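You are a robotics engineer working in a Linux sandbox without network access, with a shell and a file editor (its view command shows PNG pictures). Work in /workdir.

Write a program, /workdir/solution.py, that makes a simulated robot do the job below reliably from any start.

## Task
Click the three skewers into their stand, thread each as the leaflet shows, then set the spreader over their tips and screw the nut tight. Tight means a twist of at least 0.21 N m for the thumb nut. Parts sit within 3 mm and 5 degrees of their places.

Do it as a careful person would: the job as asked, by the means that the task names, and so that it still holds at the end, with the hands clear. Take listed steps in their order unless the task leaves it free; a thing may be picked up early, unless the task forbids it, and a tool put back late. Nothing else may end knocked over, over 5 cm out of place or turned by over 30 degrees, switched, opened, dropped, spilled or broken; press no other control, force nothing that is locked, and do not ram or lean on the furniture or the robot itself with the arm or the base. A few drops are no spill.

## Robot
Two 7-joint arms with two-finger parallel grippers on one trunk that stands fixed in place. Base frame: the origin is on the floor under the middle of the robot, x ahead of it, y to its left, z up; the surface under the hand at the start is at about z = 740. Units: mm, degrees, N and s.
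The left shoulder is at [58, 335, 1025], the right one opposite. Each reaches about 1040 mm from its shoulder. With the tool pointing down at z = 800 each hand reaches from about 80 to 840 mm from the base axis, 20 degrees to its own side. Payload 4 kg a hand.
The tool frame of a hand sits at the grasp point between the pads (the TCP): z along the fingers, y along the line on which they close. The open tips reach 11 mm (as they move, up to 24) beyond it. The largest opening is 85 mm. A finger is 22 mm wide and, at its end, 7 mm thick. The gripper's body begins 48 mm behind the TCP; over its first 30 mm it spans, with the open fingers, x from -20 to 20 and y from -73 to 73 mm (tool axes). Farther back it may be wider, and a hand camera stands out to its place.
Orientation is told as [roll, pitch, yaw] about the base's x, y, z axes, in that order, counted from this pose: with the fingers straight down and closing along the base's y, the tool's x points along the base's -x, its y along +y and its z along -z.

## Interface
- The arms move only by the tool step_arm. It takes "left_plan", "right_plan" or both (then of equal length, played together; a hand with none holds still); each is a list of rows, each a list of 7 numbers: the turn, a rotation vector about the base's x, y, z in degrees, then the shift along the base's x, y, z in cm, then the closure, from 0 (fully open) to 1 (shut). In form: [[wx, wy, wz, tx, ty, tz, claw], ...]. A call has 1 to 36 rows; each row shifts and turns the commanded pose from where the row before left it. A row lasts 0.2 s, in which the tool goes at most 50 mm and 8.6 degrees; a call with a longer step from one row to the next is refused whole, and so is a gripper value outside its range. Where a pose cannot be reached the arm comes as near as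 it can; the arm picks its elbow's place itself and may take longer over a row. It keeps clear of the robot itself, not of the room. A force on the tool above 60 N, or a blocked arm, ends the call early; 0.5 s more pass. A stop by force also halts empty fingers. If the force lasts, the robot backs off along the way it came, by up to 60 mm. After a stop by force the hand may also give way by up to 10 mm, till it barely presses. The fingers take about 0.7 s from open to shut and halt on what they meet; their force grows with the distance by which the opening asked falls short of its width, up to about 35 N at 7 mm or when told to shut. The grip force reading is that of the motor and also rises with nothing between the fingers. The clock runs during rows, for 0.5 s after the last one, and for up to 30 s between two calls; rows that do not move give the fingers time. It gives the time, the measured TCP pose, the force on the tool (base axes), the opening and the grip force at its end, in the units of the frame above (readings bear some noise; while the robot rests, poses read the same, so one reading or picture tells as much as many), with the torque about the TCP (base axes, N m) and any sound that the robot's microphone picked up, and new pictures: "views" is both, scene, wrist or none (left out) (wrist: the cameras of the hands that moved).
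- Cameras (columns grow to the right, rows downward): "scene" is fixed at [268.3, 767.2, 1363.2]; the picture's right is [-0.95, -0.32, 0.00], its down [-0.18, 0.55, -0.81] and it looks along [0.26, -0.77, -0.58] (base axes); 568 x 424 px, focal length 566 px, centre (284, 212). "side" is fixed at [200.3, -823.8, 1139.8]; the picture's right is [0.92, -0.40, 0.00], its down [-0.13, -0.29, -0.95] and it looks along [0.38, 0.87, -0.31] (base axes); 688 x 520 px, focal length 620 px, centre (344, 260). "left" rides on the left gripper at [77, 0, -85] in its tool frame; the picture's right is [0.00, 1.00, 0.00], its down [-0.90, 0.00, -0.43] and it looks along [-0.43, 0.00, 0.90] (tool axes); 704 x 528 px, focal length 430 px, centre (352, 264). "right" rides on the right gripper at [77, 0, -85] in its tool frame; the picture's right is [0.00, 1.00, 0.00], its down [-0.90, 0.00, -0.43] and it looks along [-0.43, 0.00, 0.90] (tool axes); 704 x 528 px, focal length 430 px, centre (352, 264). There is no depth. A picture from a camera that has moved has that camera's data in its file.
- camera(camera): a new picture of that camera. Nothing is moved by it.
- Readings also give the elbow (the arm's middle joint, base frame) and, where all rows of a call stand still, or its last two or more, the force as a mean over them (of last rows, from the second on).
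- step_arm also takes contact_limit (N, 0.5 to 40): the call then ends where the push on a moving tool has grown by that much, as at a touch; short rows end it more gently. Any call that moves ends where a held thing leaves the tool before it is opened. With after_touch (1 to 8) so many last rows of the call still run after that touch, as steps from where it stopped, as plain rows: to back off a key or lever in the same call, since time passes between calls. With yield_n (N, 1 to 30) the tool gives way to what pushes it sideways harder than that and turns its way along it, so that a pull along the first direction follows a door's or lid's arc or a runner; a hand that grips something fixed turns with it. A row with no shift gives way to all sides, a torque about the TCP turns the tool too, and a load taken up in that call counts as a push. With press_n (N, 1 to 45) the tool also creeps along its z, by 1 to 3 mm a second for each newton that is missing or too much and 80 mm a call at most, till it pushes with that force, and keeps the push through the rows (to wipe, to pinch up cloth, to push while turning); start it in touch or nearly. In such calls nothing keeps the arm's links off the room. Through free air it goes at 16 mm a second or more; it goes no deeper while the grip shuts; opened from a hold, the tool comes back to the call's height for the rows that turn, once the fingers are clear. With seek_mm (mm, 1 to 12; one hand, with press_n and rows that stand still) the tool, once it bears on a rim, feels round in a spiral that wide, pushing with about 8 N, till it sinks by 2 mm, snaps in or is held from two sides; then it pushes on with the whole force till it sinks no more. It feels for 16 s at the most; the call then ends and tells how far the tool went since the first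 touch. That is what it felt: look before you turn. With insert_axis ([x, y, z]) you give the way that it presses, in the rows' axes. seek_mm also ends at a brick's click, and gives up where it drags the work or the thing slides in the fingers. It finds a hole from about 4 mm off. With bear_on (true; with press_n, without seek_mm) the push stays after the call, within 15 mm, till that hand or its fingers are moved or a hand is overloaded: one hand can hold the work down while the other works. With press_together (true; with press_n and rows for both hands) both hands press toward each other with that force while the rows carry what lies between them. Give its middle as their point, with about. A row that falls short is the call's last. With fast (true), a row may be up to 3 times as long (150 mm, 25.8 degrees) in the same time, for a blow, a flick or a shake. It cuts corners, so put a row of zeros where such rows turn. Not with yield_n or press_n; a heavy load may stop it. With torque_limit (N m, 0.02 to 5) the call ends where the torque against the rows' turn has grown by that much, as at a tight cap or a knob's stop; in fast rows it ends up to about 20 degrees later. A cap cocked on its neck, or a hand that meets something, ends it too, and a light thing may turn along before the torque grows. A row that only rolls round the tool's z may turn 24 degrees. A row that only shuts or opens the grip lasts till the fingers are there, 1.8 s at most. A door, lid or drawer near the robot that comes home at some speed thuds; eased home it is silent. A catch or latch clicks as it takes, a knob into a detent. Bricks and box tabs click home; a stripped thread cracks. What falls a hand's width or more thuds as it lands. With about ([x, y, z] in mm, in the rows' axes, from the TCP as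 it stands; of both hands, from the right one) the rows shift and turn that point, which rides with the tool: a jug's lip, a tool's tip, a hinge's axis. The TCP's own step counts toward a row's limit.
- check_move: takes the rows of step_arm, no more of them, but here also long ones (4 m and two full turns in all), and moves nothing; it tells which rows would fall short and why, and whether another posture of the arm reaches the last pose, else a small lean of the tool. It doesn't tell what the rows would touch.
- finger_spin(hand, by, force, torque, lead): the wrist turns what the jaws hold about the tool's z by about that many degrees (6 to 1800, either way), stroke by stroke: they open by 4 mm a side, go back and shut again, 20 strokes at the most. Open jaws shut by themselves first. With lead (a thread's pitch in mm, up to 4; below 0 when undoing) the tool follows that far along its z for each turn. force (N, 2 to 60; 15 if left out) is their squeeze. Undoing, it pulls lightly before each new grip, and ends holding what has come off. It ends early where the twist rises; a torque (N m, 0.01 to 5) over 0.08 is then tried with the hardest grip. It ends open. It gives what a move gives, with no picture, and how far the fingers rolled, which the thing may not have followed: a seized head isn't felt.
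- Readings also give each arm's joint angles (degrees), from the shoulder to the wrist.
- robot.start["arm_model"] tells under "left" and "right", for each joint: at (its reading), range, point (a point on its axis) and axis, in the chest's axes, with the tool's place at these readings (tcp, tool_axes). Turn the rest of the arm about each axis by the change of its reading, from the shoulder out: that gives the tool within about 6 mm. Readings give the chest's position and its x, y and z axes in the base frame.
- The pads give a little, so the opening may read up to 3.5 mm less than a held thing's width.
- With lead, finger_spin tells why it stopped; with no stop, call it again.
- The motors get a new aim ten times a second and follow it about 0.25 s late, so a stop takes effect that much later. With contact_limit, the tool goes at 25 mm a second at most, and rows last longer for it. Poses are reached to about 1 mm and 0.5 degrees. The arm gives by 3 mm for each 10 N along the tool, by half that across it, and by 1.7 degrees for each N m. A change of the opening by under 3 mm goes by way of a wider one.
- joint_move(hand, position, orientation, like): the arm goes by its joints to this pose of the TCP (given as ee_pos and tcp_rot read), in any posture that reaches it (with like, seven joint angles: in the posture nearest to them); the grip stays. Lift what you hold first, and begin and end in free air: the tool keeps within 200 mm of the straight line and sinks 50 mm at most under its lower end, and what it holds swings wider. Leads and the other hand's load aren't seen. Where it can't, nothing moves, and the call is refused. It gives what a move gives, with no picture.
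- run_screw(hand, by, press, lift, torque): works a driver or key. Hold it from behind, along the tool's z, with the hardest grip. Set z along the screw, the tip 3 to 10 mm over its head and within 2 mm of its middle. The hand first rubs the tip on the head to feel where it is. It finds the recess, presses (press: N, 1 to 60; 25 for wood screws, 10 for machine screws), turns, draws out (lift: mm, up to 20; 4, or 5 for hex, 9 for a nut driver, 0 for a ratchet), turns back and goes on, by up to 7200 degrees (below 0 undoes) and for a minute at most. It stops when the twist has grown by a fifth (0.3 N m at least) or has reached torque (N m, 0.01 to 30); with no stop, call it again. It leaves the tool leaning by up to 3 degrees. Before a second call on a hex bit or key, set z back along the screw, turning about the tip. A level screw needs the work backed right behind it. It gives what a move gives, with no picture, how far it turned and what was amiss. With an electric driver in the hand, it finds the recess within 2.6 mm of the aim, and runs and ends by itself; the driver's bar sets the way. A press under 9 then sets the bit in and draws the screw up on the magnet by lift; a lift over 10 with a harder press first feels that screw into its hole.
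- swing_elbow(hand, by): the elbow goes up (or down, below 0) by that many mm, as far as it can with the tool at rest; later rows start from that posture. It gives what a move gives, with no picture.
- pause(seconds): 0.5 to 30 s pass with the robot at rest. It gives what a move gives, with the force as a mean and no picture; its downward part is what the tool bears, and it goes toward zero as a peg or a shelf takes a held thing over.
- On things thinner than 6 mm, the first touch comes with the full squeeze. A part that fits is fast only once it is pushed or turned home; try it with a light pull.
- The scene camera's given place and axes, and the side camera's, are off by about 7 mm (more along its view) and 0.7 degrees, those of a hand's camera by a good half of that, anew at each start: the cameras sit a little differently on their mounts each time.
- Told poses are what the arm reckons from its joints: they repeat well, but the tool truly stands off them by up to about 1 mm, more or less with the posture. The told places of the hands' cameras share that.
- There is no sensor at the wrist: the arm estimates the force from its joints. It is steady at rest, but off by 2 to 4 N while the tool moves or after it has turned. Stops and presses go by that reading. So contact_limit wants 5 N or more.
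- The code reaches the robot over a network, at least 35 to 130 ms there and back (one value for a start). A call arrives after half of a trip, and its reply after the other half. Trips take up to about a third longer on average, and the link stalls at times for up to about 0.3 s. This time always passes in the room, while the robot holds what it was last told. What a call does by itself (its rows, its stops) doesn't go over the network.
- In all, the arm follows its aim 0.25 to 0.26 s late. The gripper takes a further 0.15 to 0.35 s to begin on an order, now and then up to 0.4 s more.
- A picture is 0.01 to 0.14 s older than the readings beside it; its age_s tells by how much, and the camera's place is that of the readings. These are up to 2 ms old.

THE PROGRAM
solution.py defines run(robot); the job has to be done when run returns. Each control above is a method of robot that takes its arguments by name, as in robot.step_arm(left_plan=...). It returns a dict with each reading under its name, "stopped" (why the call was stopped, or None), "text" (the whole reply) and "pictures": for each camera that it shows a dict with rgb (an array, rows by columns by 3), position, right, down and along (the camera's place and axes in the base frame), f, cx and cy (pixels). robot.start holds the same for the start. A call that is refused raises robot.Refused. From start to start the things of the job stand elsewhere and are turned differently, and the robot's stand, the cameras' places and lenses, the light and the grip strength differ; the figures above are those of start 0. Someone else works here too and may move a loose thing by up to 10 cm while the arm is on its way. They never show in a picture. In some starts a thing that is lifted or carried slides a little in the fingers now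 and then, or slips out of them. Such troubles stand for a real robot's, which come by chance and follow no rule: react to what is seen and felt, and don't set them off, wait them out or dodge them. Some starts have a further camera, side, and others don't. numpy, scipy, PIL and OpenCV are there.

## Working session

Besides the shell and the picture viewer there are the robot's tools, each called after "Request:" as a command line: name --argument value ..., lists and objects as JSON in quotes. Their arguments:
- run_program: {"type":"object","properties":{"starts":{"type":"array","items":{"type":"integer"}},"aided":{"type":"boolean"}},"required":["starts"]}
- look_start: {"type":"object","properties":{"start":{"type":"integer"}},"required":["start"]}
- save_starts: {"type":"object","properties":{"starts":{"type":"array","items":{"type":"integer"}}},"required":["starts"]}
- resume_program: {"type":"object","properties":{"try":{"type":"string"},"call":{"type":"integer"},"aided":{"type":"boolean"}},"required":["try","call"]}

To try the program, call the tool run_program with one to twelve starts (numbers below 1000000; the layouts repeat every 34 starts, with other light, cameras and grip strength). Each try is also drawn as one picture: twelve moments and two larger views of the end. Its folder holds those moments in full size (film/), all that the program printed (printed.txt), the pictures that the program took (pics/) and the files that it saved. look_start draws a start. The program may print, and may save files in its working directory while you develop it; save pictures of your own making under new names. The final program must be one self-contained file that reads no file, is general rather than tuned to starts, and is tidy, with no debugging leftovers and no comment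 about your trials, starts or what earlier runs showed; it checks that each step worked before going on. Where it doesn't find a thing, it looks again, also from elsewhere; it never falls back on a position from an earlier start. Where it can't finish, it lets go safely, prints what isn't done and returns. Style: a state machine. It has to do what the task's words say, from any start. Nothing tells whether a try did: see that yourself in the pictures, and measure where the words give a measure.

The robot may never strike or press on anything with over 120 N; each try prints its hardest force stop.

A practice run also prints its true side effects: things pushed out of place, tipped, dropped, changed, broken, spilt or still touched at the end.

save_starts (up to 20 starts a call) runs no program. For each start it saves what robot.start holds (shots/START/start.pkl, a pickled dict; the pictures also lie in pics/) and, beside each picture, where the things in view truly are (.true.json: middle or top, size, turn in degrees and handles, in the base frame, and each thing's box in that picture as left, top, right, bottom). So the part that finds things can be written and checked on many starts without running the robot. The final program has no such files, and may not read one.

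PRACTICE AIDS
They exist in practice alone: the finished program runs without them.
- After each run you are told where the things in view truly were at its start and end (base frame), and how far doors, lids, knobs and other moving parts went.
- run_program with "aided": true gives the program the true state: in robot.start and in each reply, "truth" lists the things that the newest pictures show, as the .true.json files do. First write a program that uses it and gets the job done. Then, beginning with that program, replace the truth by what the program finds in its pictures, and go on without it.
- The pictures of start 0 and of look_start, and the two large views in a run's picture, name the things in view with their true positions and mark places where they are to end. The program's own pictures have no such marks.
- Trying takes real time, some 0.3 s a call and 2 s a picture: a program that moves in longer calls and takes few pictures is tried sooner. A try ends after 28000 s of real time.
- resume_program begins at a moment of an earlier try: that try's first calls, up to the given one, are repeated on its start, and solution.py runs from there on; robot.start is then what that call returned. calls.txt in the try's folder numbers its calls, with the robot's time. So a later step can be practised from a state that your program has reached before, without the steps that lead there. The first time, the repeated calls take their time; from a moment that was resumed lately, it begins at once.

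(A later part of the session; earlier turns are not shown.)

```bash
cd /workdir && ls && ls dev | head -100 && wc -l src/*.py && cat build.sh
```

```text
build.sh
dev
pics
runs
shots
solution.py
src
src_v0
src_v1
src_v2
src_v3
start0
view
ba.py
ba0.pkl
cache
cal1.py
cal2.py
cal3.py
cal_ba.pkl
col.py
devtail.py
ds.py
dset.py
e1.py
e2.py
e3.py
e4.py
e5.py
e6.py
e7.py
e8.py
ed.py
fin.py
geo.py
leaf.py
lg.sh
lib0.py
meas.py
mock.py
mont.py
p2_with_ba.py
pads.py
rod.py
rr.py
sheet.py
sol.py
sol_.py
t1.py
t10.py
t11.py
t12.py
t13.py
t14.py
t15.py
t16.py
t17.py
t18.py
t19.py
t2.py
t20.py
t21.py
t22.py
t23.py
t24.py
t25.py
t26.py
t27.py
t28.py
t29.py
t3.py
t30.py
t31.py
t32.py
t33.py
t34.py
t35.py
t36.py
t37.py
t38.py
t39.py
t4.py
t40.py
t41.py
t42.py
t43.py
t44.py
t45.py
t46.py
t47.py
t48.py
t49.py
t5.py
t50.py
t51.py
t52.py
t53.py
t6.py
t7.py
t8.py
t9.py
tilted.py
truths.py
tv.py
  117 src/p1.py
  236 src/p2.py
  623 src/p3.py
  248 src/p4.py
  139 src/p5.py
  419 src/p6.py
 1782 total
cd /workdir; cat src/p[0-9]*.py > dev/sol.py
if [ "$1" = dev ]; then (cat dev/sol.py; echo "DROP={}; STOP=20; $2"; cat dev/devtail.py) > solution.py; fi
if [ "$1" = final ]; then cp dev/sol.py solution.py; fi
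```

```bash
cd /workdir && cat src/p1.py src/p2.py
```

```text
"""Assembles the skewer stand: three skewers, five layers of food, the spreader and the thumb nut.

Everything is found with the two hand cameras by fitting the parts' outlines to the pictures.
Units are mm, degrees and N, in the robot's base frame.
"""
import collections
import contextlib
import copy
import functools
import itertools
from dataclasses import dataclass, field

import cv2
import numpy as np
from scipy import ndimage
from scipy.spatial.transform import Rotation

TABLE = 740.0
UP = np.array([0.0, 0.0, 1.0])
SIDES = {"left": 1, "right": -1}


# ---------------------------------------------------------------- geometry

def unit(v):
    return v / (np.linalg.norm(v, axis=-1, keepdims=True) + 1e-12)


def wrap(angle, period=360.0):
    return (angle + period / 2) % period - period / 2


def azimuth(v):
    return np.degrees(np.arctan2(v[1], v[0]))


def toward(angle):
    """Level unit vectors at the given azimuths."""
    a = np.radians(angle)
    return np.stack([np.cos(a), np.sin(a), 0 * a], -1)


def turn(rotvec):
    return Rotation.from_rotvec(rotvec, degrees=True).as_matrix()


def rotvec_of(matrix):
    return Rotation.from_matrix(matrix).as_rotvec(degrees=True)


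def angle_between(a, b):
    return np.degrees(np.arctan2(np.linalg.norm(np.cross(a, b)), np.dot(a, b)))


def swing(a, b):
    """The shortest rotation that takes direction a to direction b."""
    return turn(unit(np.cross(a, b)) * angle_between(a, b))


def apart(a, b):
    """Level distance between two points."""
    return float(np.hypot(a[0] - b[0], a[1] - b[1]))


def at_height(point, z):
    return np.array([point[0], point[1], z], float)


def attitude(heading, tilt):
    """Tool axes with the fingers down, leaning by tilt toward heading, the camera on that side."""
    return turn(UP * heading) @ turn([0, -tilt, 0]) @ np.diag([1.0, -1.0, -1.0])


class Frame:
    """A rigid pose: axes R (as columns) and origin p. Called on local points, it places them."""

    def __init__(self, R, p):
        self.R, self.p = np.array(R, float), np.array(p, float)

    def __call__(self, points):
        return np.asarray(points) @ self.R.T + self.p

    def __matmul__(self, other):
        return Frame(self.R @ other.R, self(other.p))

    def __add__(self, shift):
        return Frame(self.R, self.p + shift)

    def inverse(self):
        return Frame(self.R.T, -self.R.T @ self.p)

    @property
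    def axis(self):
        return self.R[:, 2]

    @property
    def yaw(self):
        return wrap(azimuth(self.R[:, 1]) - 90)

    @property
    def lean(self):
        """Angle between the z axis and the plumb line, whichever end is up."""
        return 90 - abs(90 - angle_between(self.axis, UP))


def upright(point, yaw=0.0):
    return Frame(turn(UP * yaw), point)


def turn_between(a, b):
    return float(np.linalg.norm(rotvec_of(a.R @ b.R.T)))


def axes_about(z, y):
    """Axes with z along the one direction and y as near as can be to the other."""
    x = unit(np.cross(y, z))
    return np.column_stack([x, np.cross(z, x), z])


# ---------------------------------------------------------------- the hand's shape

def fingertip(opening):
    """How far the finger ends lie beyond the TCP; they swing forward as they close."""
    return np.sqrt(57.5 ** 2 - (opening / 2 - 5.6) ** 2) - 33.0


def finger_boxes(opening):
    """Both fingers and their links as boxes (x range, y range, z range) in the tool frame."""
    y, z = opening / 2, fingertip(opening)
    one = [(11, y, y + 7.5, z - 37.5, z - 3), (8, y, y + 7.5, z - 3, z), (8, y + 7, y + 14, z - 40, z - 8),
           (20, y + 1, y + 16, -62, z - 38), (14, y + 14, y + 33, -62, z - 43)]
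    return [((-x, x), (s * y0, s * y1), (z0, z1)) for x, y0, y1, z0, z1 in one for s in (1, -1)]


# ---------------------------------------------------------------- pictures

WOOD = np.exp([0.18, 0.0, -0.26])    # the colour to which each camera's table wood is balanced
WOOD_HUE = (WOOD[0] - 1) / (1 - WOOD[2])
LIGHT, RED, YELLOW = range(3)


@dataclass
class Camera:
    mount: Frame
    gain: np.ndarray = field(default_factory=lambda: np.ones(3))


class View:
    """A hand camera's picture as three layers: light, red (zero on wood and greys) and yellow."""

    def __init__(self, picture, camera, tool, opening):
        self.rgb = np.asarray(picture["rgb"])
        self.f, self.centre = picture["f"], np.array([picture["cx"], picture["cy"]]) - 0.5
        self.camera, self.tool, self.opening = camera, tool, opening
        self.develop()

    def develop(self):
        self.frame = self.tool @ self.camera.mount
        self.eye = self.frame.p
        r, g, b = (self.rgb * self.camera.gain).astype(np.float32).transpose(2, 0, 1)
        red = r - g - WOOD_HUE * (g - b)
        red = np.where(self.rgb[..., 0] > 247, np.maximum(red, 0), red)
        red[self.rgb[..., 1] > 247] = 0
        self.layers = cv2.GaussianBlur(np.dstack([(r + g + b) / 3, red, g - b]).astype(np.float32), (0, 0), 0.7)
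        self.free = np.ones(self.rgb.shape[:2], np.uint8)
        self.hide(*(self.tool(list(itertools.product(*box))) for box in finger_boxes(self.opening)))

    def hide(self, *bodies):
        """Leaves out of account what these convex bodies cover."""
        for vertices in bodies:
            hull = cv2.convexHull(np.int32(self.project(vertices).clip(-5000, 5000)))
            cv2.polylines(cv2.fillConvexPoly(self.free, hull, 0), [hull], True, 0, 6)
        return self

    def depth(self, points):
        return (np.asarray(points) - self.eye) @ self.frame.axis

    def project(self, points):
        local = (np.asarray(points) - self.eye) @ self.frame.R
        return self.centre + self.f * local[..., :2] / np.maximum(local[..., 2:], 1.0)

    def sample(self, pixels, image=None):
        pixels = np.float32(np.clip(pixels, -9, 9999))
        return cv2.remap(self.layers if image is None else image, pixels[..., 0], pixels[..., 1],
                         cv2.INTER_LINEAR, borderMode=cv2.BORDER_REPLICATE)

    def shows(self, points):
        """Which points fall inside the picture and are not hidden."""
        u, v = np.moveaxis(np.rint(self.project(points)).astype(int), -1, 0)
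        rows, columns = self.free.shape
        inside = (u > 2) & (u < columns - 3) & (v > 2) & (v < rows - 3)
        return inside & (self.free[v.clip(0, rows - 1), u.clip(0, columns - 1)] > 0)

    def colours(self, points):
        """Light, and red and yellow as shares of it, at a grid of points."""
        values = self.sample(self.project(points))
        values[..., 1:] /= values[..., :1] + 20
        return values


# ---------------------------------------------------------------- fitting outlines to pictures

# How the layers change on crossing an edge inward, scaled so that a clear edge scores 1 or more.
CUES = {"dark": (-36, 0, 0), "bright": (36, 0, 0), "red": (0, 75, 0), "green": (0, -45, 0),
        "yellow": (-15, 0, 70), "any": (28, 30, 40)}


@dataclass
class Fit:
    pose: Frame
    support: float = 0.0    # the share of the visible outline that lies on an edge
    exposure: float = 0.0    # the share of the outline that is visible

    @property
    def merit(self):
        """The support, with hidden stretches counting neither for nor against."""
        return 0.4 + (self.support - 0.4) * self.exposure


def trace(view, points, tangents, cue, reach):
    """Looks across an outline, reach mm to both sides, for the picture's edge.

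    Seen from the camera, an outline runs anticlockwise round its inside. Gives the outward
    normals, the edge's offsets along them, its strengths and the size of a pixel.
    """
    normals = unit(np.cross(points - view.eye, tangents))
    pixels = view.project(points)
    along = unit(view.project(points + 0.1 * tangents) - pixels)
    across = np.stack([-along[:, 1], along[:, 0]], 1)
    size = 0.1 / np.maximum(((view.project(points + 0.1 * normals) - pixels) * across).sum(1), 1e-3)
    width = np.maximum(reach / size, 1.5)[:, None]
    half = int(2 * min(width.max(), 60)) + 3
    steps = np.arange(-half, half + 1) / 2
    profile = view.sample(pixels[:, None] + steps[:, None] * across[:, None])
    profile /= profile[..., :1].mean(1, keepdims=True) + 30
    change, steps = (profile[:, :-2] - profile[:, 2:]) * CUES[cue], steps[1:-1]
    score = np.linalg.norm(change, axis=2) if cue == "any" else change.sum(2)
    peak = (score[:, 1:-1] >= score[:, :-2]) & (score[:, 1:-1] > score[:, 2:]) & (abs(steps[1:-1]) <= width)
    rated = peak * np.sqrt(score[:, 1:-1].clip(0)) * np.exp(-(steps[1:-1] / width) ** 2)
    rows, best = np.arange(len(points)), rated.argmax(1)
    before, top, after = score[rows, best], score[rows, best + 1], score[rows, best + 2]
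    offset = steps[best + 1] + 0.25 * (after - before) / np.maximum(2 * top - before - after, 1e-6)
    found = rated[rows, best] > 0
    return normals, np.where(found, offset * size, 0), np.where(found, top, 0), size


def fit(views, outline, start, freedom, reaches=(5, 4, 2.5, 1.5, 1, 0.6), axes=np.eye(3)):
    """The pose near start at which the outline lies best on the edges of all views.

    outline(eye) lists (points, tangents, cue) in the part's frame. freedom is the expected
    error of start: three shifts and three turns, along the given axes.
    """
    scaled = np.kron(np.eye(2), axes) / freedom
    pose, stiffness = start, scaled @ scaled.T
    for reach in reaches:
        found, count = [], 0
        for index, view in enumerate(views):
            for points, tangents, cue in outline(pose.inverse()(view.eye)):
                points, tangents = pose(points), tangents @ pose.R.T
                seen, count = view.shows(points), count + len(points)
                if seen.any():
                    normals, *edge = trace(view, points[seen], tangents[seen], cue, reach)
                    levers = np.radians(np.cross(points[seen] - pose.p, normals))
                    found.append(np.column_stack([normals, levers, *edge, np.full(len(normals), index)]))
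        if not found:
            return Fit(pose)
        table = np.vstack(found)
        slopes, (offset, strength, size, source) = table[:, :6], table[:, 6:].T
        gone, step = np.r_[pose.p - start.p, rotvec_of(pose.R @ start.R.T)], np.zeros(6)
        for tolerance in (1.0, 0.5, 0.3, 0.3):
            miss = (offset - slopes @ step) / np.maximum(tolerance * reach, 0.6 * size)
            weight = strength.clip(0, 1) ** 2 / (1 + miss ** 2) ** 2 / (size ** 2 + 0.05)
            normal = slopes.T @ (slopes * weight[:, None]) + stiffness
            step = np.linalg.solve(normal, slopes.T @ (weight * offset) - stiffness @ gone)
        pose = Frame(turn(step[3:]) @ pose.R, pose.p + step[:3])
    on_edge = (2 * strength - 1).clip(0, 1) * np.exp(-((offset - slopes @ step) / (0.5 + size)) ** 2)
    supports = [on_edge[source == i].sum() / max((source == i).sum(), 12) for i in range(len(views))]
    return Fit(pose, np.mean(supports), len(table) / count)


def best_fit(views, outline, starts, freedom, reach=5.0, axes=np.eye(3)):
    """Tries several starts roughly and refines the most promising ones."""
    rough = [fit(views, outline, s, freedom, (reach, 0.6 * reach, 1.5), axes) for s in starts]
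    rough.sort(key=lambda f: -f.merit)
    fine = [fit(views, outline, f.pose, freedom, (2, 1.2, 0.7), axes) for f in rough[:2]]
    return max(fine, key=lambda f: f.merit)


def line(a, b, count):
    points = np.linspace(a, b, count)
    return points, np.tile(unit(points[-1] - points[0]), (count, 1))


def loop(points):
    return points, unit(np.roll(points, -1, 0) - np.roll(points, 1, 0))


def circle(centre, radius, count=24):
    return loop(np.asarray(centre) + radius * toward(np.arange(count) * 360 / count))


def join(curves, cue):
    return np.vstack([c[0] for c in curves]), np.vstack([c[1] for c in curves]), cue


def silhouette(vertices, eye, count=64):
    """The outline of a convex body as seen from eye."""
    axes = swing(UP, unit(eye - vertices.mean(0)))
    local = (vertices - eye) @ axes
    flat = 1000 * local[:, :2] / -local[:, 2:]
    order = cv2.convexHull(np.float32(flat), returnPoints=False)[:, 0]
    order = np.append(order, order[0])
    way = np.r_[0, np.cumsum(np.linalg.norm(np.diff(flat[order], axis=0), axis=1))]
    stations = np.arange(count) * way[-1] / count
    return loop(np.column_stack([np.interp(stations, way, c) for c in vertices[order].T]))


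# ---------------------------------------------------------------- calibration

def pad_outline(opening):
    """The edges of the two finger pads that a hand's own camera sees, in the tool frame."""
    y, z = opening / 2, fingertip(opening)
    dark = [((-11, y, z - 35), (-11, y, z - 7)), ((-5, y, z), (5, y, z)),
            ((9.5, y + 1.5, z - 1.7), (9.5, y + 5.5, z - 1.7))]
    bright = [((11, y + 1.4, z - 36), (11, y + 1.4, z - 6)), ((11, y + 6.5, z - 16), (11, y + 6.5, z - 36)),
              ((11, y + 6, z - 37.5), (11, y + 2, z - 37.5))]
    mirror = np.array([1, -1, 1])
    edges = [join([line(*ends, 14) for a, b in lines for ends in ((b, a), (mirror * a, mirror * b))], cue)
             for lines, cue in ((dark, "dark"), (bright, "bright"))]
    return lambda eye: edges


def calibrate(camera, views):
    """Balances a camera's colours on the table and finds its true mount from the open fingers."""
    pixels = np.vstack([cv2.blur(v.rgb, (3, 3))[::4, ::4].reshape(-1, 3) for v in views]).astype(float)
    pixels = pixels[(pixels[:, 1] > 80) & (pixels.max(1) < 245) & (pixels[:, 0] > 1.12 * pixels[:, 2])]
    camera.gain = WOOD / np.median(pixels / pixels[:, 1:2], 0)
    from_tool = [copy.copy(v) for v in views]
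    for view in from_tool:
        view.tool = upright(np.zeros(3))
        view.develop()
        view.free[:] = 1
    outline = pad_outline(views[0].opening)
    starts = [upright(camera.mount.R @ shift) for shift in itertools.product((-7, 0, 7), repeat=3)]
    rough = max((fit(from_tool, outline, s, [9, 9, 9, 0.05, 0.05, 0.05], (7, 5, 3, 2, 1, 0.5)) for s in starts),
                key=lambda f: f.support)
    best = fit(from_tool, outline, rough.pose, [9, 9, 9, 2, 2, 2], (0.8, 0.5, 0.3, 0.3))
    if best.support < 0.7:
        return False
    camera.mount = best.pose.inverse() @ camera.mount
    for view in views:
        view.develop()
    return True
```

```bash
cd /workdir && cat src/p3.py
```

```text
# ---------------------------------------------------------------- the parts

AROUND = np.arange(0.0, 360.0, 10.0)
SOCKETS = 52 * toward(np.array([0.0, 120.0, 240.0]))    # in the frame of the stand, and of the spreader
SOCKET_TOP, SOCKET_FLOOR, SHOULDER, STUD_TOP = 28.0, 7.5, 128.0, 155.0
SKEWER_LENGTH, SKEWER_POINT = 129.0, 13.0
SKEWER_TIP = SOCKET_FLOOR + SKEWER_LENGTH
SKEWER_ENDS = np.array([-UP, UP]) * SKEWER_LENGTH / 2
BLOCK_HOLES = np.array([[-42.0, 0, 14], [0, 0, 14], [42, 0, 14]])
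BLOCK_DEPTH = 24.0


def body(section, profile):
    """Vertices of a solid: the section's radii, drawn in by each (inset, height) of the profile."""
    radii = np.broadcast_to(section, AROUND.shape)
    return np.vstack([(radii - inset)[:, None] * toward(AROUND) + UP * z for inset, z in profile])


def rounded(height, radius):
    return [(radius * (1 - np.cos(a)), side * (height / 2 - radius + radius * np.sin(a)))
            for a in np.radians([0, 20, 40, 65, 90]) for side in (1, -1)]


def squircle(half):
    return half / (abs(toward(AROUND)) ** 4.8).sum(1) ** (1 / 4.8)


def facing(curve, eye):
    """A level loop drawn on a part's top, moved to its underside when the eye is there."""
    points, tangents = curve
    return (points, tangents) if eye[2] > 0 else (points * [1, 1, -1], -tangents)


def solid_outline(vertices, cue, mouth_height):
    """A convex part's silhouette and the mouth of its hole."""
    mouth = loop(circle(UP * mouth_height, 3.85, 16)[0][::-1])

    def outline(eye):
        return [join([silhouette(vertices, eye)] + [facing(mouth, eye)] * int(abs(unit(eye)[2]) > 0.4), cue)]
    return outline


def flanks(foot, radius, low, high, eye, count):
    """Both edges of an upright round rod between two heights."""
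    side = radius * unit(np.cross(UP, eye - foot))
    return [line(foot + side + low * UP, foot + side + high * UP, count),
            line(foot - side + high * UP, foot - side + low * UP, count)]


def shaft_outline(low, high):
    """The stretch of a skewer between two heights over its middle."""
    return lambda eye: [join(flanks(np.zeros(3), 2.5, low, high, eye, 36), "any")]


def shrimp_outline(eye):
    """The shrimp is a flattened tube, curled round its hole and tapering from head to tail."""
    rays = unit(eye / SHRIMP_SQUASH - SHRIMP_SPINE)
    out = SHRIMP_GIRTH * unit(np.cross(np.gradient(SHRIMP_SPINE, axis=0), rays))
    onward, arc = np.cross(rays, out), np.radians([[25], [50], [75]])
    head, tail = (SHRIMP_SPINE[i] + out[i] * np.cos(arc) + stretch * onward[i] * np.sin(arc)
                  for i, stretch in ((0, -0.9), (-1, 1.0)))
    back = np.vstack([head[::-1], SHRIMP_SPINE + out, tail]) * SHRIMP_SQUASH
    belly = (SHRIMP_SPINE - out)[-6:3:-2] * SHRIMP_SQUASH
    return [(curve, unit(np.gradient(curve, axis=0)), cue) for curve, cue in ((back, "red"), (belly, "any"))]


def nut_outline(eye):
    rings = ((8, 13.7), (8, 4.2)) if eye[2] > 0 else ((-2.5, 13.7), (-8, 7.5), (-8, 4.2))
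    collar = flanks(np.zeros(3), 7.5, -7.5, -4.5, eye, 8) if abs(unit(eye)[2]) < 0.35 else []
    return [(*silhouette(KNURL, eye, 40), "yellow"), join([circle(UP * z, r, 28) for z, r in rings] + collar, "any")]


def block_outline(eye):
    return [(*silhouette(BLOCK_BODY, eye, 40), "any"), (*silhouette(BLOCK_BODY[1::2], eye, 40), "any"),
            join([circle(hole, 3.2, 10) for hole in BLOCK_HOLES], "dark")]


def spreader_outline(eye):
    curves = [circle(UP * 7.5, 11.0), circle(UP * 7.5, 4.15, 12)]
    for ring in SOCKETS:
        out, level = unit(ring), UP * -3.7
        side = 4.3 * np.cross(UP, out)
        rim = circle(ring + level, 8.5)
        clear = (rim[0] - ring) @ out > -6
        curves += [(rim[0][clear], rim[1][clear]), circle(ring + level, 3.3, 10),
                   line(18 * out - side + level, 42 * out - side + level, 8),
                   line(42 * out + side + level, 18 * out + side + level, 8)]
    return [join(curves, "any")]


def stand_outline(done, dressed=False):
    """The stand after these steps: dish, post, bare sockets and skewers; if dressed, the topmost parts too."""
    tops = {step.socket: step for step in done if step.kind is not SKEWER}
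    bare = [join([circle(SOCKETS[i] + UP * SOCKET_TOP, 9.3)], "bright") for i in range(3) if i not in tops]

    def outline(eye):
        rods = flanks(np.zeros(3), 6.5, 30, SHOULDER - 3, eye, 12)
        for i in (step.socket for step in done if step.kind is SKEWER):
            covered = tops[i].seat.p[2] + tops[i].kind.height / 2 if i in tops else SOCKET_TOP
            rods += flanks(SOCKETS[i], 2.5, covered + 2, SKEWER_TIP - SKEWER_POINT, eye, 10)
        parts = [(top.seat(points), tangents @ top.seat.R.T, cue) for top in tops.values() if dressed
                 for points, tangents, cue in top.kind.outline(top.seat.inverse()(eye))]
        return [(*silhouette(DISH, eye, 140), "dark"), join(rods, "dark")] + bare + parts
    return outline


@dataclass(eq=False)
class Kind:
    """A kind of loose part, described about its middle with its hole along z."""
    name: str
    width: float    # between the pads
    height: float
    period: float    # the turn about z after which it looks the same; 0 for a round part
    shape: np.ndarray
    outline: object
    colour: object = None    # tells from (light, red, yellow) where the part may be
    mark: tuple = (11, 26)    # radius of its coloured patch, and of a ring that is clear of that colour
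    mark_at: tuple = (0, 0, 0)
    bites: tuple = ()    # how far the pads may reach below its middle, best first


DISH = np.vstack([circle(UP * z, 85, 120)[0] for z in (0.5, 14)])
STAND_PARTS = [body(6.5, [(0, 6), (0, SHOULDER)]), body(4, [(0, SHOULDER), (0, STUD_TOP)])] + [
    body(9.5, [(0, 6), (0, SOCKET_TOP)]) + socket for socket in SOCKETS]
BLOCK_BODY = np.array(list(itertools.product((-62, 62), (-24, 24), (-14, 14))), float)
SAUSAGE_BODY = body(16.1, rounded(21, 2.7))
PEPPER_BODY = body(squircle(15.7), rounded(10, 1.8))
ONION_SKIN = body(squircle(14.3), [(0, 5)])
TOMATO_BODY = body(14.4, [(4.2 * (z / 12) ** 2 + 0.4 * (z / 12) ** 4, z) for z in range(-12, 13, 2)])
SHRIMP_GIRTH, SHRIMP_CURL = (np.interp(np.linspace(0, 5, 36), range(6), knots)[:, None] for knots in (
    (8.5, 8.5, 8.2, 7.7, 6.5, 3.8), (12.6, 13.2, 12.3, 11.8, 10.8, 10.5)))
SHRIMP_SQUASH = np.array([1, 1, 0.765])
SHRIMP_SPINE = SHRIMP_CURL * toward(np.linspace(-4, 295.5, 36)) + UP * (SHRIMP_GIRTH - 8.25)
SHRIMP_BODY = body(np.interp(AROUND, (0, 56, 176, 236, 300, 320, 345), (21, 21.7, 19.5, 17.3, 14, 15, 21)), rounded(13, 5))
KNURL = body(14.4, [(0, 6.5), (0, -3.3)])
SPREADER_BODY = np.vstack([np.r_[body(12, [(0, 7.5)]), body(8.5, [(0, -7.5)]) + ring] for ring in SOCKETS])

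SAUSAGE = Kind("sausage", 33.5, 21, 0, SAUSAGE_BODY, solid_outline(SAUSAGE_BODY, "red", 9.4),
               lambda l, r, y: (r > 0.07) & (r < 0.5) & (y < 0.14) & (y > -0.02), bites=(8.5, 6, 3.5))
PEPPER = Kind("pepper", 32, 10, 90, PEPPER_BODY, solid_outline(PEPPER_BODY, "green", 3.8),
              lambda l, r, y: (r < -0.05) & (r < -y), bites=(4.6, 3.2, 1.8, 0))
SHRIMP = Kind("shrimp", 40, 13, 360, SHRIMP_BODY, shrimp_outline,
              lambda l, r, y: (r > 0.15) & (r < 0.85) & (y > 0.2), (4.5, 24), (2.5, -8.5, 0), bites=(7.1, 5.7, 4.4, 3))
ONION = Kind("onion", 30, 13, 90, body(squircle(15), rounded(13, 2)), solid_outline(ONION_SKIN, "red", 5),
             lambda l, r, y: (r > 0.1) & (y < -0.03), bites=(5.6, 4, 2.5, 1))
TOMATO = Kind("tomato", 28.4, 24, 0, TOMATO_BODY, solid_outline(TOMATO_BODY, "red", 12.1),
              lambda l, r, y: (r > 0.75) & (y > 0.1), bites=(9, 7, 5))
NUT = Kind("nut", 28.9, 16, 0, body(14.3, [(0, 8), (0, -8)]), nut_outline,
           lambda l, r, y: (y > 0.4) & (r > -0.9 * y) & (r < 0.15), bites=(3.5, 1.5))
SPREADER = Kind("spreader", 24, 15, 120, SPREADER_BODY, spreader_outline,
                lambda l, r, y: (abs(r) < 0.08) & (y < 0.12), (10, 28), bites=(2, 0.5))
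BLOCK = Kind("block", 44, 28, 180, BLOCK_BODY, block_outline,
             lambda l, r, y: (r > 0.03) & (r < 0.25) & (y > 0.2), (45, 85))
SKEWER = Kind("skewer", 4.8, SKEWER_LENGTH, 0, body(2.5, [(0, z) for z in np.linspace(-64.5, 64.5, 9)]),
              shaft_outline(-44, 46))
LAYERS = (SAUSAGE, PEPPER, SHRIMP, ONION, TOMATO)    # the leaflet's order, from the bottom up


@dataclass(eq=False)
class Thing:
    kind: Kind
    pose: Frame
    merit: float = 1.0

    @property
    def vertices(self):
        return self.pose(self.kind.shape)

    @property
    def convex_parts(self):
        return np.split(self.vertices, 3 if self.kind is SPREADER else 1)

    @property
    def rise(self):
        """How far the top lies over the middle."""
        return self.vertices[:, 2].max() - self.pose.p[2]

    def overlaps(self, other):
        return apart(self.pose.p, other.pose.p) < 20


@dataclass(eq=False)
class Step:
    kind: Kind
    seat: Frame    # where the part is to end, in the frame of the stand
    socket: int = None

    def is_met_by(self, pose):
        askew = wrap(pose.yaw - self.seat.yaw, self.kind.period) if self.kind is SPREADER else 0
        return abs(pose.p[2] - self.seat.p[2]) < 4 and abs(askew) < 4.5


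def list_steps():
    steps = [Step(SKEWER, upright(SOCKETS[i] + UP * (SKEWER_TIP - SKEWER_LENGTH / 2)), i) for i in range(3)]
    level = SOCKET_TOP
    for kind in LAYERS:
        steps += [Step(kind, upright(SOCKETS[i] + UP * (level + kind.height / 2), 120 * i - 90), i) for i in range(3)]
        level += kind.height
    return steps + [Step(SPREADER, upright(UP * (SHOULDER + SPREADER.height / 2))),
                    Step(NUT, upright(UP * (SHOULDER + SPREADER.height + NUT.height / 2)))]


STEPS = list_steps()


# ---------------------------------------------------------------- finding things on the table

CELL = 1.5
CORNER = np.array([180.0, -620.0])
GRID = np.dstack([*np.meshgrid(np.arange(CORNER[0], 1040, CELL), np.arange(CORNER[1], 620, CELL), indexing="ij")])
GRID = np.dstack([GRID, np.full(GRID.shape[:2], TABLE)])
BOARD, DISH_FLOOR = 6.0, 8.0


def cells(points):
    index = np.rint((np.asarray(points)[..., :2] - CORNER) / CELL).astype(int)
    return index[..., 0].clip(0, GRID.shape[0] - 1), index[..., 1].clip(0, GRID.shape[1] - 1)


def disc(radius, hollow=0.0):
    span = np.arange(-int(radius / CELL), int(radius / CELL) + 1) * CELL
    distance = np.hypot(*np.meshgrid(span, span))
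    return np.uint8((distance <= radius) & (distance >= hollow))


def bar(angle, radius, hollow=0.0):
    """The cells of a disc that lie on the line through its middle at this azimuth."""
    cover = disc(radius, hollow)
    offsets = np.indices(cover.shape).transpose(1, 2, 0) - len(cover) // 2
    return cover * (abs(offsets @ toward(angle + 90)[:2]) <= 0.5)


def share(mask, kernel):
    return cv2.filter2D(np.float32(mask), -1, np.float32(kernel / kernel.sum()))


def regions(mask, opening, least_area):
    """Contours of the mask's large patches, once everything thinner than the opening is gone."""
    mask = cv2.morphologyEx(np.uint8(mask), cv2.MORPH_OPEN, disc(opening / 2))
    contours = cv2.findContours(mask, cv2.RETR_EXTERNAL, cv2.CHAIN_APPROX_NONE)[0]
    return [c for c in contours if cv2.contourArea(c) * CELL ** 2 > least_area]


def filled(polygon):
    return cv2.fillPoly(np.zeros(GRID.shape[:2], np.uint8), [np.int32(np.rint(polygon))], 1) > 0


def mosaic(views):
    """The table from above as (light, red, yellow), and where it was seen."""
    total, weights = 0, 1e-30
    for view in views:
        ground = GRID + UP * BOARD
        burnt = view.sample(view.project(ground), view.rgb).max(2) > 247
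        nearness = np.exp(-np.linalg.norm(GRID[..., :2] - view.eye[:2], axis=2) / 40)
        weight = (view.shows(ground) * nearness * np.where(burnt, 0.003, 1))[..., None]
        total, weights = total + view.colours(ground) * weight, weights + weight
    return cv2.GaussianBlur(total / weights, (0, 0), 0.7).transpose(2, 0, 1), weights[..., 0] > 1e-20


def find_boards(views, red, yellow):
    """Corners of the cutting boards, whose wood is yellower than the table's."""
    corners = np.array([[150, 57, 0], [-150, 57, 0], [-150, -57, 0], [150, -57, 0]], float)
    edges = [join([line(a, b, 30) for a, b in zip(corners, np.roll(corners, -1, 0))], "yellow")]
    wood = (yellow > 0.15) & (yellow < 0.37) & (abs(red + 0.04) < 0.07)
    evidence = np.float32(wood * ((yellow - np.median(yellow[wood]) - 0.03) / 0.02).clip(-1, 1))[::2, ::2]
    span = np.arange(-60, 61) * 2 * CELL
    offsets = np.dstack([*np.meshgrid(span, span, indexing="ij"), np.zeros((121, 121))])
    scores = []
    for yaw in range(0, 180, 3):
        beyond = (abs(offsets @ turn(UP * yaw)) - corners[0])[..., :2].max(2)
        scores.append(share(evidence, beyond < 0) - 0.5 * share(evidence, (beyond > 0) & (beyond < 12)))
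    scores, boards = np.array(scores), []
    while scores.max() > 0.4 and len(boards) < 2:
        k, i, j = np.unravel_index(scores.argmax(), scores.shape)
        start = upright(GRID[2 * i, 2 * j] + UP * BOARD, 3 * k)
        boards.append(fit(views, lambda eye: edges, start, [4, 4, 0.01, 0.01, 0.01, 2]).pose(corners))
        scores[:, (abs(start.inverse()(GRID[::2, ::2])) - 1.8 * corners[0])[..., :2].max(2) < 0] = 0
    return boards


def within(point, radius):
    return np.linalg.norm(GRID[..., :2] - point[:2], axis=2) < radius


def fit_stand(view, done, pose):
    """The best fit of the stand about a pose and at any turn, or None."""
    for radius, fan in ((14, 20), (0, 120), (5, 10)):
        starts = [upright(pose.p + radius * (k / 18) ** 0.5 * toward(137.5 * k), pose.yaw + wrap(k * 7 / 18 * fan, fan))
                  for k in range(18)]
        found = best_fit([view], stand_outline(done, dressed=True), starts, [4, 4, 0.3, 0.02, 0.02, 3], 4)
        pose = upright(at_height(found.pose.p, TABLE), found.pose.yaw)
    return found if found.support > 0.48 and view.shows(pose(DISH)).mean() > 0.35 else None


def find_stand(views, done):
    """The fit of the stand, found by way of its dark dish; None if the views do not show it."""
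    (light, red, yellow), seen = mosaic(views)
    dark = seen & (light < 0.62 * np.percentile(light[seen], 60)) & (abs(yellow) < 0.1) & (abs(red) < 0.15)
    wood = seen & (yellow > 0.13) & (abs(red) < 0.1)
    roundness = share(dark, disc(82)) - share(wood, disc(82)) - share(dark, disc(105, 90))
    dish = GRID[np.unravel_index(roundness.argmax(), seen.shape)]
    return fit_stand(min(views, key=lambda v: apart(v.eye, dish) - 500 * v.shows(DISH + dish).mean()), done, upright(dish))


class Terrain:
    """Heights over the table of what is not handled: boards, tray, cloth, leaflets and the like."""

    def __init__(self, views, dish):
        (_, red, yellow), seen = mosaic(views)
        self.boards, self.clutter = np.zeros((2, *seen.shape), np.float32)
        self.foreign = ~seen
        for corners in find_boards(views, red, yellow):
            self.boards[filled((corners[:, 1::-1] - CORNER[::-1]) / CELL)] = BOARD
< truncated lines 316-351 >
...d):
    """The part of the grid round the allowed cells that a view shows."""
    inside = np.nonzero(allowed[::8, ::8] & view.shows(GRID[::8, ::8]))
    return tuple(slice(max(8 * min(i, default=0) - 60, 0), 8 * max(i, default=0) + 60) for i in inside)


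def spot(view, kinds, terrain, allowed, expected=()):
    """The parts of these kinds that a view shows within the allowed cells, by their colour or where they are expected."""
    window = window_of(view, allowed)
    level = GRID[window] + UP * 14
    seen, colours = view.shows(level), view.colours(level).transpose(2, 0, 1)
    things = []
    for kind in kinds:
        mask = seen & kind.colour(*colours)
        score = share(mask, disc(kind.mark[0])) - share(mask, disc(kind.mark[1] + 5, kind.mark[1]))
        score = cv2.GaussianBlur(score, (0, 0), 2)
        peaks = (score > 0.3) & (score == ndimage.maximum_filter(score, 21)) & allowed[window]
        points = list(level[peaks][np.argsort(-score[peaks])[:12]])
        marks = (thing.pose(kind.mark_at) for thing in expected if thing.kind is kind)
        points += [m for m in marks if allowed[cells(m)] and view.shows(m) and all(apart(m, p) > 15 for p in points)]
        for point in points:
            starts = functools.partial(resting_poses, kind, view.eye, point, terrain.ground[cells(point)])
            found = best_fit([view], kind.outline, starts(), [6, 6, 0.4, 1, 1, 20], 8 if kind is BLOCK else 5)
            if found.support < 0.8 and kind in LAYERS + (NUT,):
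                tipped = best_fit([view], kind.outline, starts(tumbled=True), [6, 6, 1, 15, 15, 20])
                found = tipped if tipped.support > found.support + 0.08 else found
            if found.merit > 0.56 and found.exposure > 0.45:
                things.append(Thing(kind, found.pose, found.merit))
    return things


def tones(view, points):
    """Light, red and yellow at a grid of points, in steps that are plain to see."""
    light, red, yellow = view.colours(points).transpose(2, 0, 1)
    return np.dstack([np.log(light + 20) / 0.25, red / 0.2, yellow / 0.1])


def ridge(middle, left, right):
    """From 0 to 1, how far the middle tone stands out from those to both of its sides."""
    contrast = ((middle - left) * (middle - right)).sum(2).clip(0)
    return contrast / (contrast + 0.4)


def greyness(tone):
    return (3 - abs(tone * np.float32([0, 3.3, 1.7])).max(2)).clip(0.5, 1)


def spot_fallen_skewers(view, allowed):
    """Where skewers may lie about: thin grey lines of the right length."""
    window = window_of(view, allowed)
    level, scores = GRID[window] + UP * 12, []
    tone = tones(view, level)
    weight = view.shows(level) * greyness(tone)
    for angle in range(0, 180, 3):
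        step = np.int32(np.rint(6 / CELL * toward(angle + 90)[:2]))
        marks = weight * ridge(tone, np.roll(tone, step, (0, 1)), np.roll(tone, -step, (0, 1)))
        scores.append(share(marks, bar(angle, 62)) - share(marks, bar(angle, 100, 72)))
    score, angles = np.max(scores, 0), 3 * np.argmax(scores, 0)
    peaks = (score > 0.35) & (score == ndimage.maximum_filter(score, 41)) & allowed[window]
    return [Thing(SKEWER, Frame(swing(UP, toward(angle)), point), support)
            for point, angle, support in zip(level[peaks], angles[peaks], score[peaks])]


def distinct(things):
    """Keeps the clearest sighting of each spot."""
    kept = []
    for thing in sorted(things, key=lambda t: -t.merit):
        if not any(thing.overlaps(other) for other in kept):
            kept.append(thing)
    return kept


def measure(views, thing, terrain):
    """A loose part's exact pose from close views, the last of which counts most; None if it is not there."""
    kind, pose = thing.kind, thing.pose
    uneven = np.ptp(terrain.heights[cells(pose(1.2 * kind.shape))]) > 2
    if kind is not BLOCK and (uneven or pose.lean > 10 or thing.merit < 0.75):
        level = swing(pose.axis, UP) @ pose.R
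        starts = [pose] + [Frame(turn(toward(a) * 16) @ level, pose.p) for a in range(0, 360, 90)]
        if pose.lean > 35 or thing.merit < 0.75:
            starts += resting_poses(kind, views[0].eye, pose(kind.mark_at), terrain.ground[cells(pose.p)], tumbled=True)
        pose = best_fit(views, kind.outline, starts, [5, 5, 4, 12, 12, 15], 4).pose
    if pose.lean < (3 if kind in (SPREADER, NUT) else 7 if uneven or kind is not SAUSAGE else 15):
        near = terrain.ground[cells(circle(pose.p, 5, 8)[0])]
        height = TABLE + near[abs(pose.p[2] - kind.height / 2 - TABLE - near).argmin()] + kind.height / 2
        height = height if pose.p[2] < height + 4 else pose.p[2]
        pose = Frame(swing(pose.axis, UP * np.sign(pose.axis[2])) @ pose.R, at_height(pose.p, height))
    found = fit(views[-1:], kind.outline, pose, [3, 3, 0.01, 0.01, 0.01, 10], (4, 3, 2, 1, 0.6))
    return found.pose if found.support > 0.45 else None


def rod_between(foot, point):
    return Frame(swing(UP, point - foot), (foot + point) / 2)


def rod_evidence(views, middles, axes, along):
    """For each of some rods, how clearly the views show a thin grey line at these distances along it."""
    points, marks = middles[:, None] + along[:, None] * axes[:, None], []
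    for view in views:
        side = 4.5 * unit(np.cross(axes, middles - view.eye))[:, None]
        middle, left, right = (tones(view, points + way * side) for way in (0, 1, -1))
        marks.append(np.where(view.shows(points), greyness(middle) * ridge(middle, left, right), 0.35))
    return np.mean(marks, (0, 2))


def end_match(views, pose):
    """How well the views show a skewer's blunt foot and its tapering point near the ends of a pose."""
    heights = np.r_[np.linspace(-64.5, -52, 10), np.linspace(53, 65.5, 10)]
    flank = np.column_stack([heights, np.interp(heights, [52, 66], [2.5, 0.5])])
    sole = np.array([[-65.7, -1.2], [-65.7, 0], [-65.7, 1.2]])
    shifts, total = np.dstack(np.mgrid[-7:7.1:0.5, -1:1.1:0.25]), 0

    def edge(view, points, step):
        plane = np.array([pose.axis, unit(np.cross(pose.axis, pose.p - view.eye))])
        points = pose.p + (shifts.reshape(-1, 1, 2) + points) @ plane
        change = np.linalg.norm(tones(view, points + step @ plane) - tones(view, points - step @ plane), axis=2)
        return np.where(view.shows(points), change / (change + 2), 0.15).reshape(*shifts.shape[:2], -1)

    for view in views:
        sides = np.sqrt(edge(view, flank, [0, 0.7]) * edge(view, flank * [1, -1], [0, 0.7]))
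        foot = sides[..., :10].sum(2) + edge(view, sole, [0.7, 0]).sum(2)
        total += foot.max(1) + sides[..., 10:].sum(2).max(1)
    return total.max()


def settled(ends, terrain):
    """A rod's ends, each raised or lowered by a few mm so that it rests on the terrain."""
    shares = np.linspace([1, 0], [0, 1], 65)
    sunk = TABLE + terrain.heights[cells(shares @ ends)] + SKEWER.width / 2 - shares @ ends[:, 2]
    lifts = np.array(list(itertools.product(np.arange(-2.5, 3.1, 0.25), repeat=2)))
    return ends + UP * lifts[(lifts.sum(1) + 10 * (sunk - lifts @ shares.T).max(1).clip(0)).argmin(), :, None]


def measure_fallen(views, guess, terrain):
    """A fallen skewer's pose, by an ever narrower search round a guess; None if there is none."""
    ends, random = guess(SKEWER_ENDS), np.random.default_rng(0)
    for spread in (16, 12, 8, 5, 3, 2, 1.2, 0.7):
        count = int(300 * spread) + 300
        ends = np.resize(ends, (count, 2, 3)) + random.normal(0, spread, (count, 2, 3)) * [1, 1, 2]
        ends[..., 2] = TABLE + abs(ends[..., 2] - TABLE)
        axes = unit(ends[:, 1] - ends[:, 0])
        middles = ends.mean(1) + axes * random.normal(0, 3, (count, 1))
        score = rod_evidence(views, middles, axes, np.linspace(-64, 64, int(60 / spread) + 20))
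        best = np.argsort(-score)[:count // 60]
        ends = middles[best, None] + axes[best, None] * SKEWER_ENDS[:, 2:]
    beyond = rod_evidence(views, middles[best], axes[best], np.r_[-95:-70, 70:95])
    if score.max() < 0.5 or score.max() - beyond.mean() < 0.3:
        return None
    ends = np.median(ends, 0)
    ends = max(ends, ends[::-1], key=lambda pair: end_match(views, rod_between(*pair)))
    return rod_between(*settled(ends, terrain))


def measure_held(view, thing):
    """A part's exact pose between the fingers, where it may have slid or swung; None if it is not seen."""
    kind, pose = thing.kind, thing.pose
    axes = axes_about(pose.axis, view.tool.R[:, 1])
    twists = range(-36, 37, 4 if kind is SPREADER else 18) if kind.period else (0,)
    starts = [Frame(turn(pose.axis * twist) @ pose.R, pose.p) for twist in twists]
    kept = best_fit([view], kind.outline, starts, [3, 1, 0.02, 0.02, 0.02, 8], 4, axes)
    starts = [Frame(turn(axes[:, 1] * pitch) @ kept.pose.R, kept.pose.p - UP * sag)
              for pitch in (0, -25, 25) for sag in (0, 6)]
    slid = best_fit([view], kind.outline, starts, [4, 1, 4, 0.02, 12, 8], 4, axes)
    found = slid if slid.support > kept.support + 0.07 else kept
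    return found.pose if found.support > 0.45 else None


class Scene:
    """What is known of the table: the terrain, the stand with the steps done, and the loose parts."""

    def __init__(self, terrain, stand):
        self.terrain, self.stand = terrain, stand
        self.done, self.loose = [], []
        self.block, self.full_holes = None, {0, 1, 2}

    def skewer_in(self, hole):
        return Thing(SKEWER, upright(self.block.pose(BLOCK_HOLES[hole]) + UP * (SKEWER_LENGTH / 2 - BLOCK_DEPTH)))

    def things(self):
        return self.loose + ([self.block, *map(self.skewer_in, self.full_holes)] if self.block else [])

    def assembly(self):
        fitted = [part for step in self.done for part in Thing(step.kind, step.seat).convex_parts]
        return [self.stand(part) for part in STAND_PARTS + fitted]

    def solids(self, but=None):
        """The vertices of every part that stands on the terrain."""
        others = [t for t in self.things() if not (but and t.kind is but.kind and apart(t.pose.p, but.pose.p) < 5)]
        return self.assembly() + [thing.vertices for thing in others]

    def remove(self, thing):
        if thing in self.loose:
            self.loose.remove(thing)
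        elif thing.kind is SKEWER:
            self.full_holes = {hole for hole in self.full_holes if not thing.overlaps(self.skewer_in(hole))}

    def review(self, views, area):
        """Replaces what is remembered of an area by what the views show there."""
        allowed, expected, seen = area & ~self.terrain.foreign, [t for t in self.loose if t.merit > 0.8], []
        for view in views:
            view.hide(*self.assembly())
            seen += spot(view, LAYERS + (NUT, SPREADER, BLOCK), self.terrain, allowed, expected)
            self.loose = [t for t in self.loose if not (area[cells(t.vertices)] & view.shows(t.vertices)).all()]
        self.loose = [old for old in self.loose if not any(old.overlaps(new) for new in seen)]
        self.loose += distinct(thing for thing in seen if thing.kind is not BLOCK)
        for block in distinct(thing for thing in seen if thing.kind is BLOCK)[:1]:
            if self.block and abs(wrap(block.pose.yaw - self.block.pose.yaw)) > 90:
                block.pose = upright(block.pose.p, block.pose.yaw + 180)
            self.block = block

    def stray_skewers(self, views):
        """Notes skewers that have slipped back into the block, and gives the likeliest places of the missing ones."""
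        if len(self.done) + len(self.full_holes) >= 3:
            return []
        for view, hole in itertools.product(views, range(3) if self.block else ()):
            pose = self.skewer_in(hole).pose
            if view.shows(pose(SKEWER.shape)).mean() > 0.6 and angle_between(view.eye - pose.p, UP) > 15:
                if best_fit([view], shaft_outline(-38, 50), [pose], [2, 2, 0.01, 2, 2, 0.01], 3).support > 0.45:
                    self.full_holes.add(hole)
        for view in views:
            view.hide(*(self.skewer_in(hole).vertices for hole in self.full_holes))
        allowed = cv2.erode(np.uint8(within(self.stand.p, 380) & ~self.terrain.foreign), disc(6)) > 0
        return [lead.pose for lead in distinct(t for view in views for t in spot_fallen_skewers(view, allowed))[:2]]

    def sight_stand(self, view):
        """The stand's pose as a view shows it, or None. It is loose on the table and may have moved or turned."""
        old = self.stand
        kept = best_fit([view], stand_outline(self.done, dressed=True), [old], [4, 4, 0.3, 0.02, 0.02, 0.02])
        moved = fit_stand(view, self.done, old) or find_stand([view], self.done)
        if not moved:
            return None
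        change = wrap(moved.pose.yaw - old.yaw, 120)
        credible = moved.merit > kept.merit + 0.015 if abs(change) > 2.5 else len(self.done) <= 3
        pose = upright(moved.pose.p, old.yaw + change * credible)
        fine = fit([view], stand_outline(self.done), pose, [2, 2, 0.3, 0.02, 0.02, 0.02], (1.5, 1, 0.6))
        return upright(at_height(fine.pose.p, TABLE), pose.yaw)

    def track_stand(self, view):
        pose = self.sight_stand(view)
        if pose:
            self.stand = pose
            self.terrain.place_dish(pose.p)
        return pose is not None


def measure_skewer(view, scene, pose, tool):
    """A held skewer's pose from the other hand's view, which is tied to the stand; None if it is not seen."""
    stand = scene.sight_stand(view)
    if not stand:
        return None
    offset, axes = stand.p - scene.stand.p, axes_about(pose.axis, tool.R[:, 1])
    pads = pose.inverse()(tool([0, 0, 24]))[2]
    pivot = pose([0, 0, pads]) + offset
    starts = [Frame(R, pivot + axes[:, 0] * shift - pads * R[:, 2])
              for R in (turn(axes[:, 1] * lean) @ pose.R for lean in (0, -4, 4, -9, 9)) for shift in (0, -4, 4)]
    found = best_fit([view], shaft_outline(-62, pads - 14), starts, [5, 0.01, 0.01, 0.01, 4, 0.01], 2.5, axes)
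    return found.pose + -offset if found.support > 0.45 else None


def find_seated(view, scene, step):
    """The pose, in the stand's frame, of a step's part if the view shows it on its rod or in its socket; else None."""
    kind, stand = step.kind, scene.sight_stand(view) or scene.stand
    seat = stand @ step.seat
    yaws = np.arange(0, kind.period, 5 if kind is SPREADER else 30) if kind.period else [0]
    lifts = (0, 4, 8) if kind in (SPREADER, NUT) else (0,)
    starts = [upright(seat.p + UP * lift, seat.yaw + yaw) for yaw in yaws for lift in lifts]
    found = best_fit([view], kind.outline, starts, [1.5, 1.5, 2, 1, 1, 15], 3)
    if kind in LAYERS:
        top = found.pose(circle(UP * (kind.height / 2 - 1), 9.5, 36)[0])
        seen = found.support > 0.45 and kind.colour(*view.colours(top[None]).T).mean() > 0.05
    else:
        seen = found.support > 0.55 and -4 < found.pose.p[2] - seat.p[2] < max(lifts) + 4
    return stand.inverse() @ found.pose if seen and apart(found.pose.p, seat.p) < 5 else None
```

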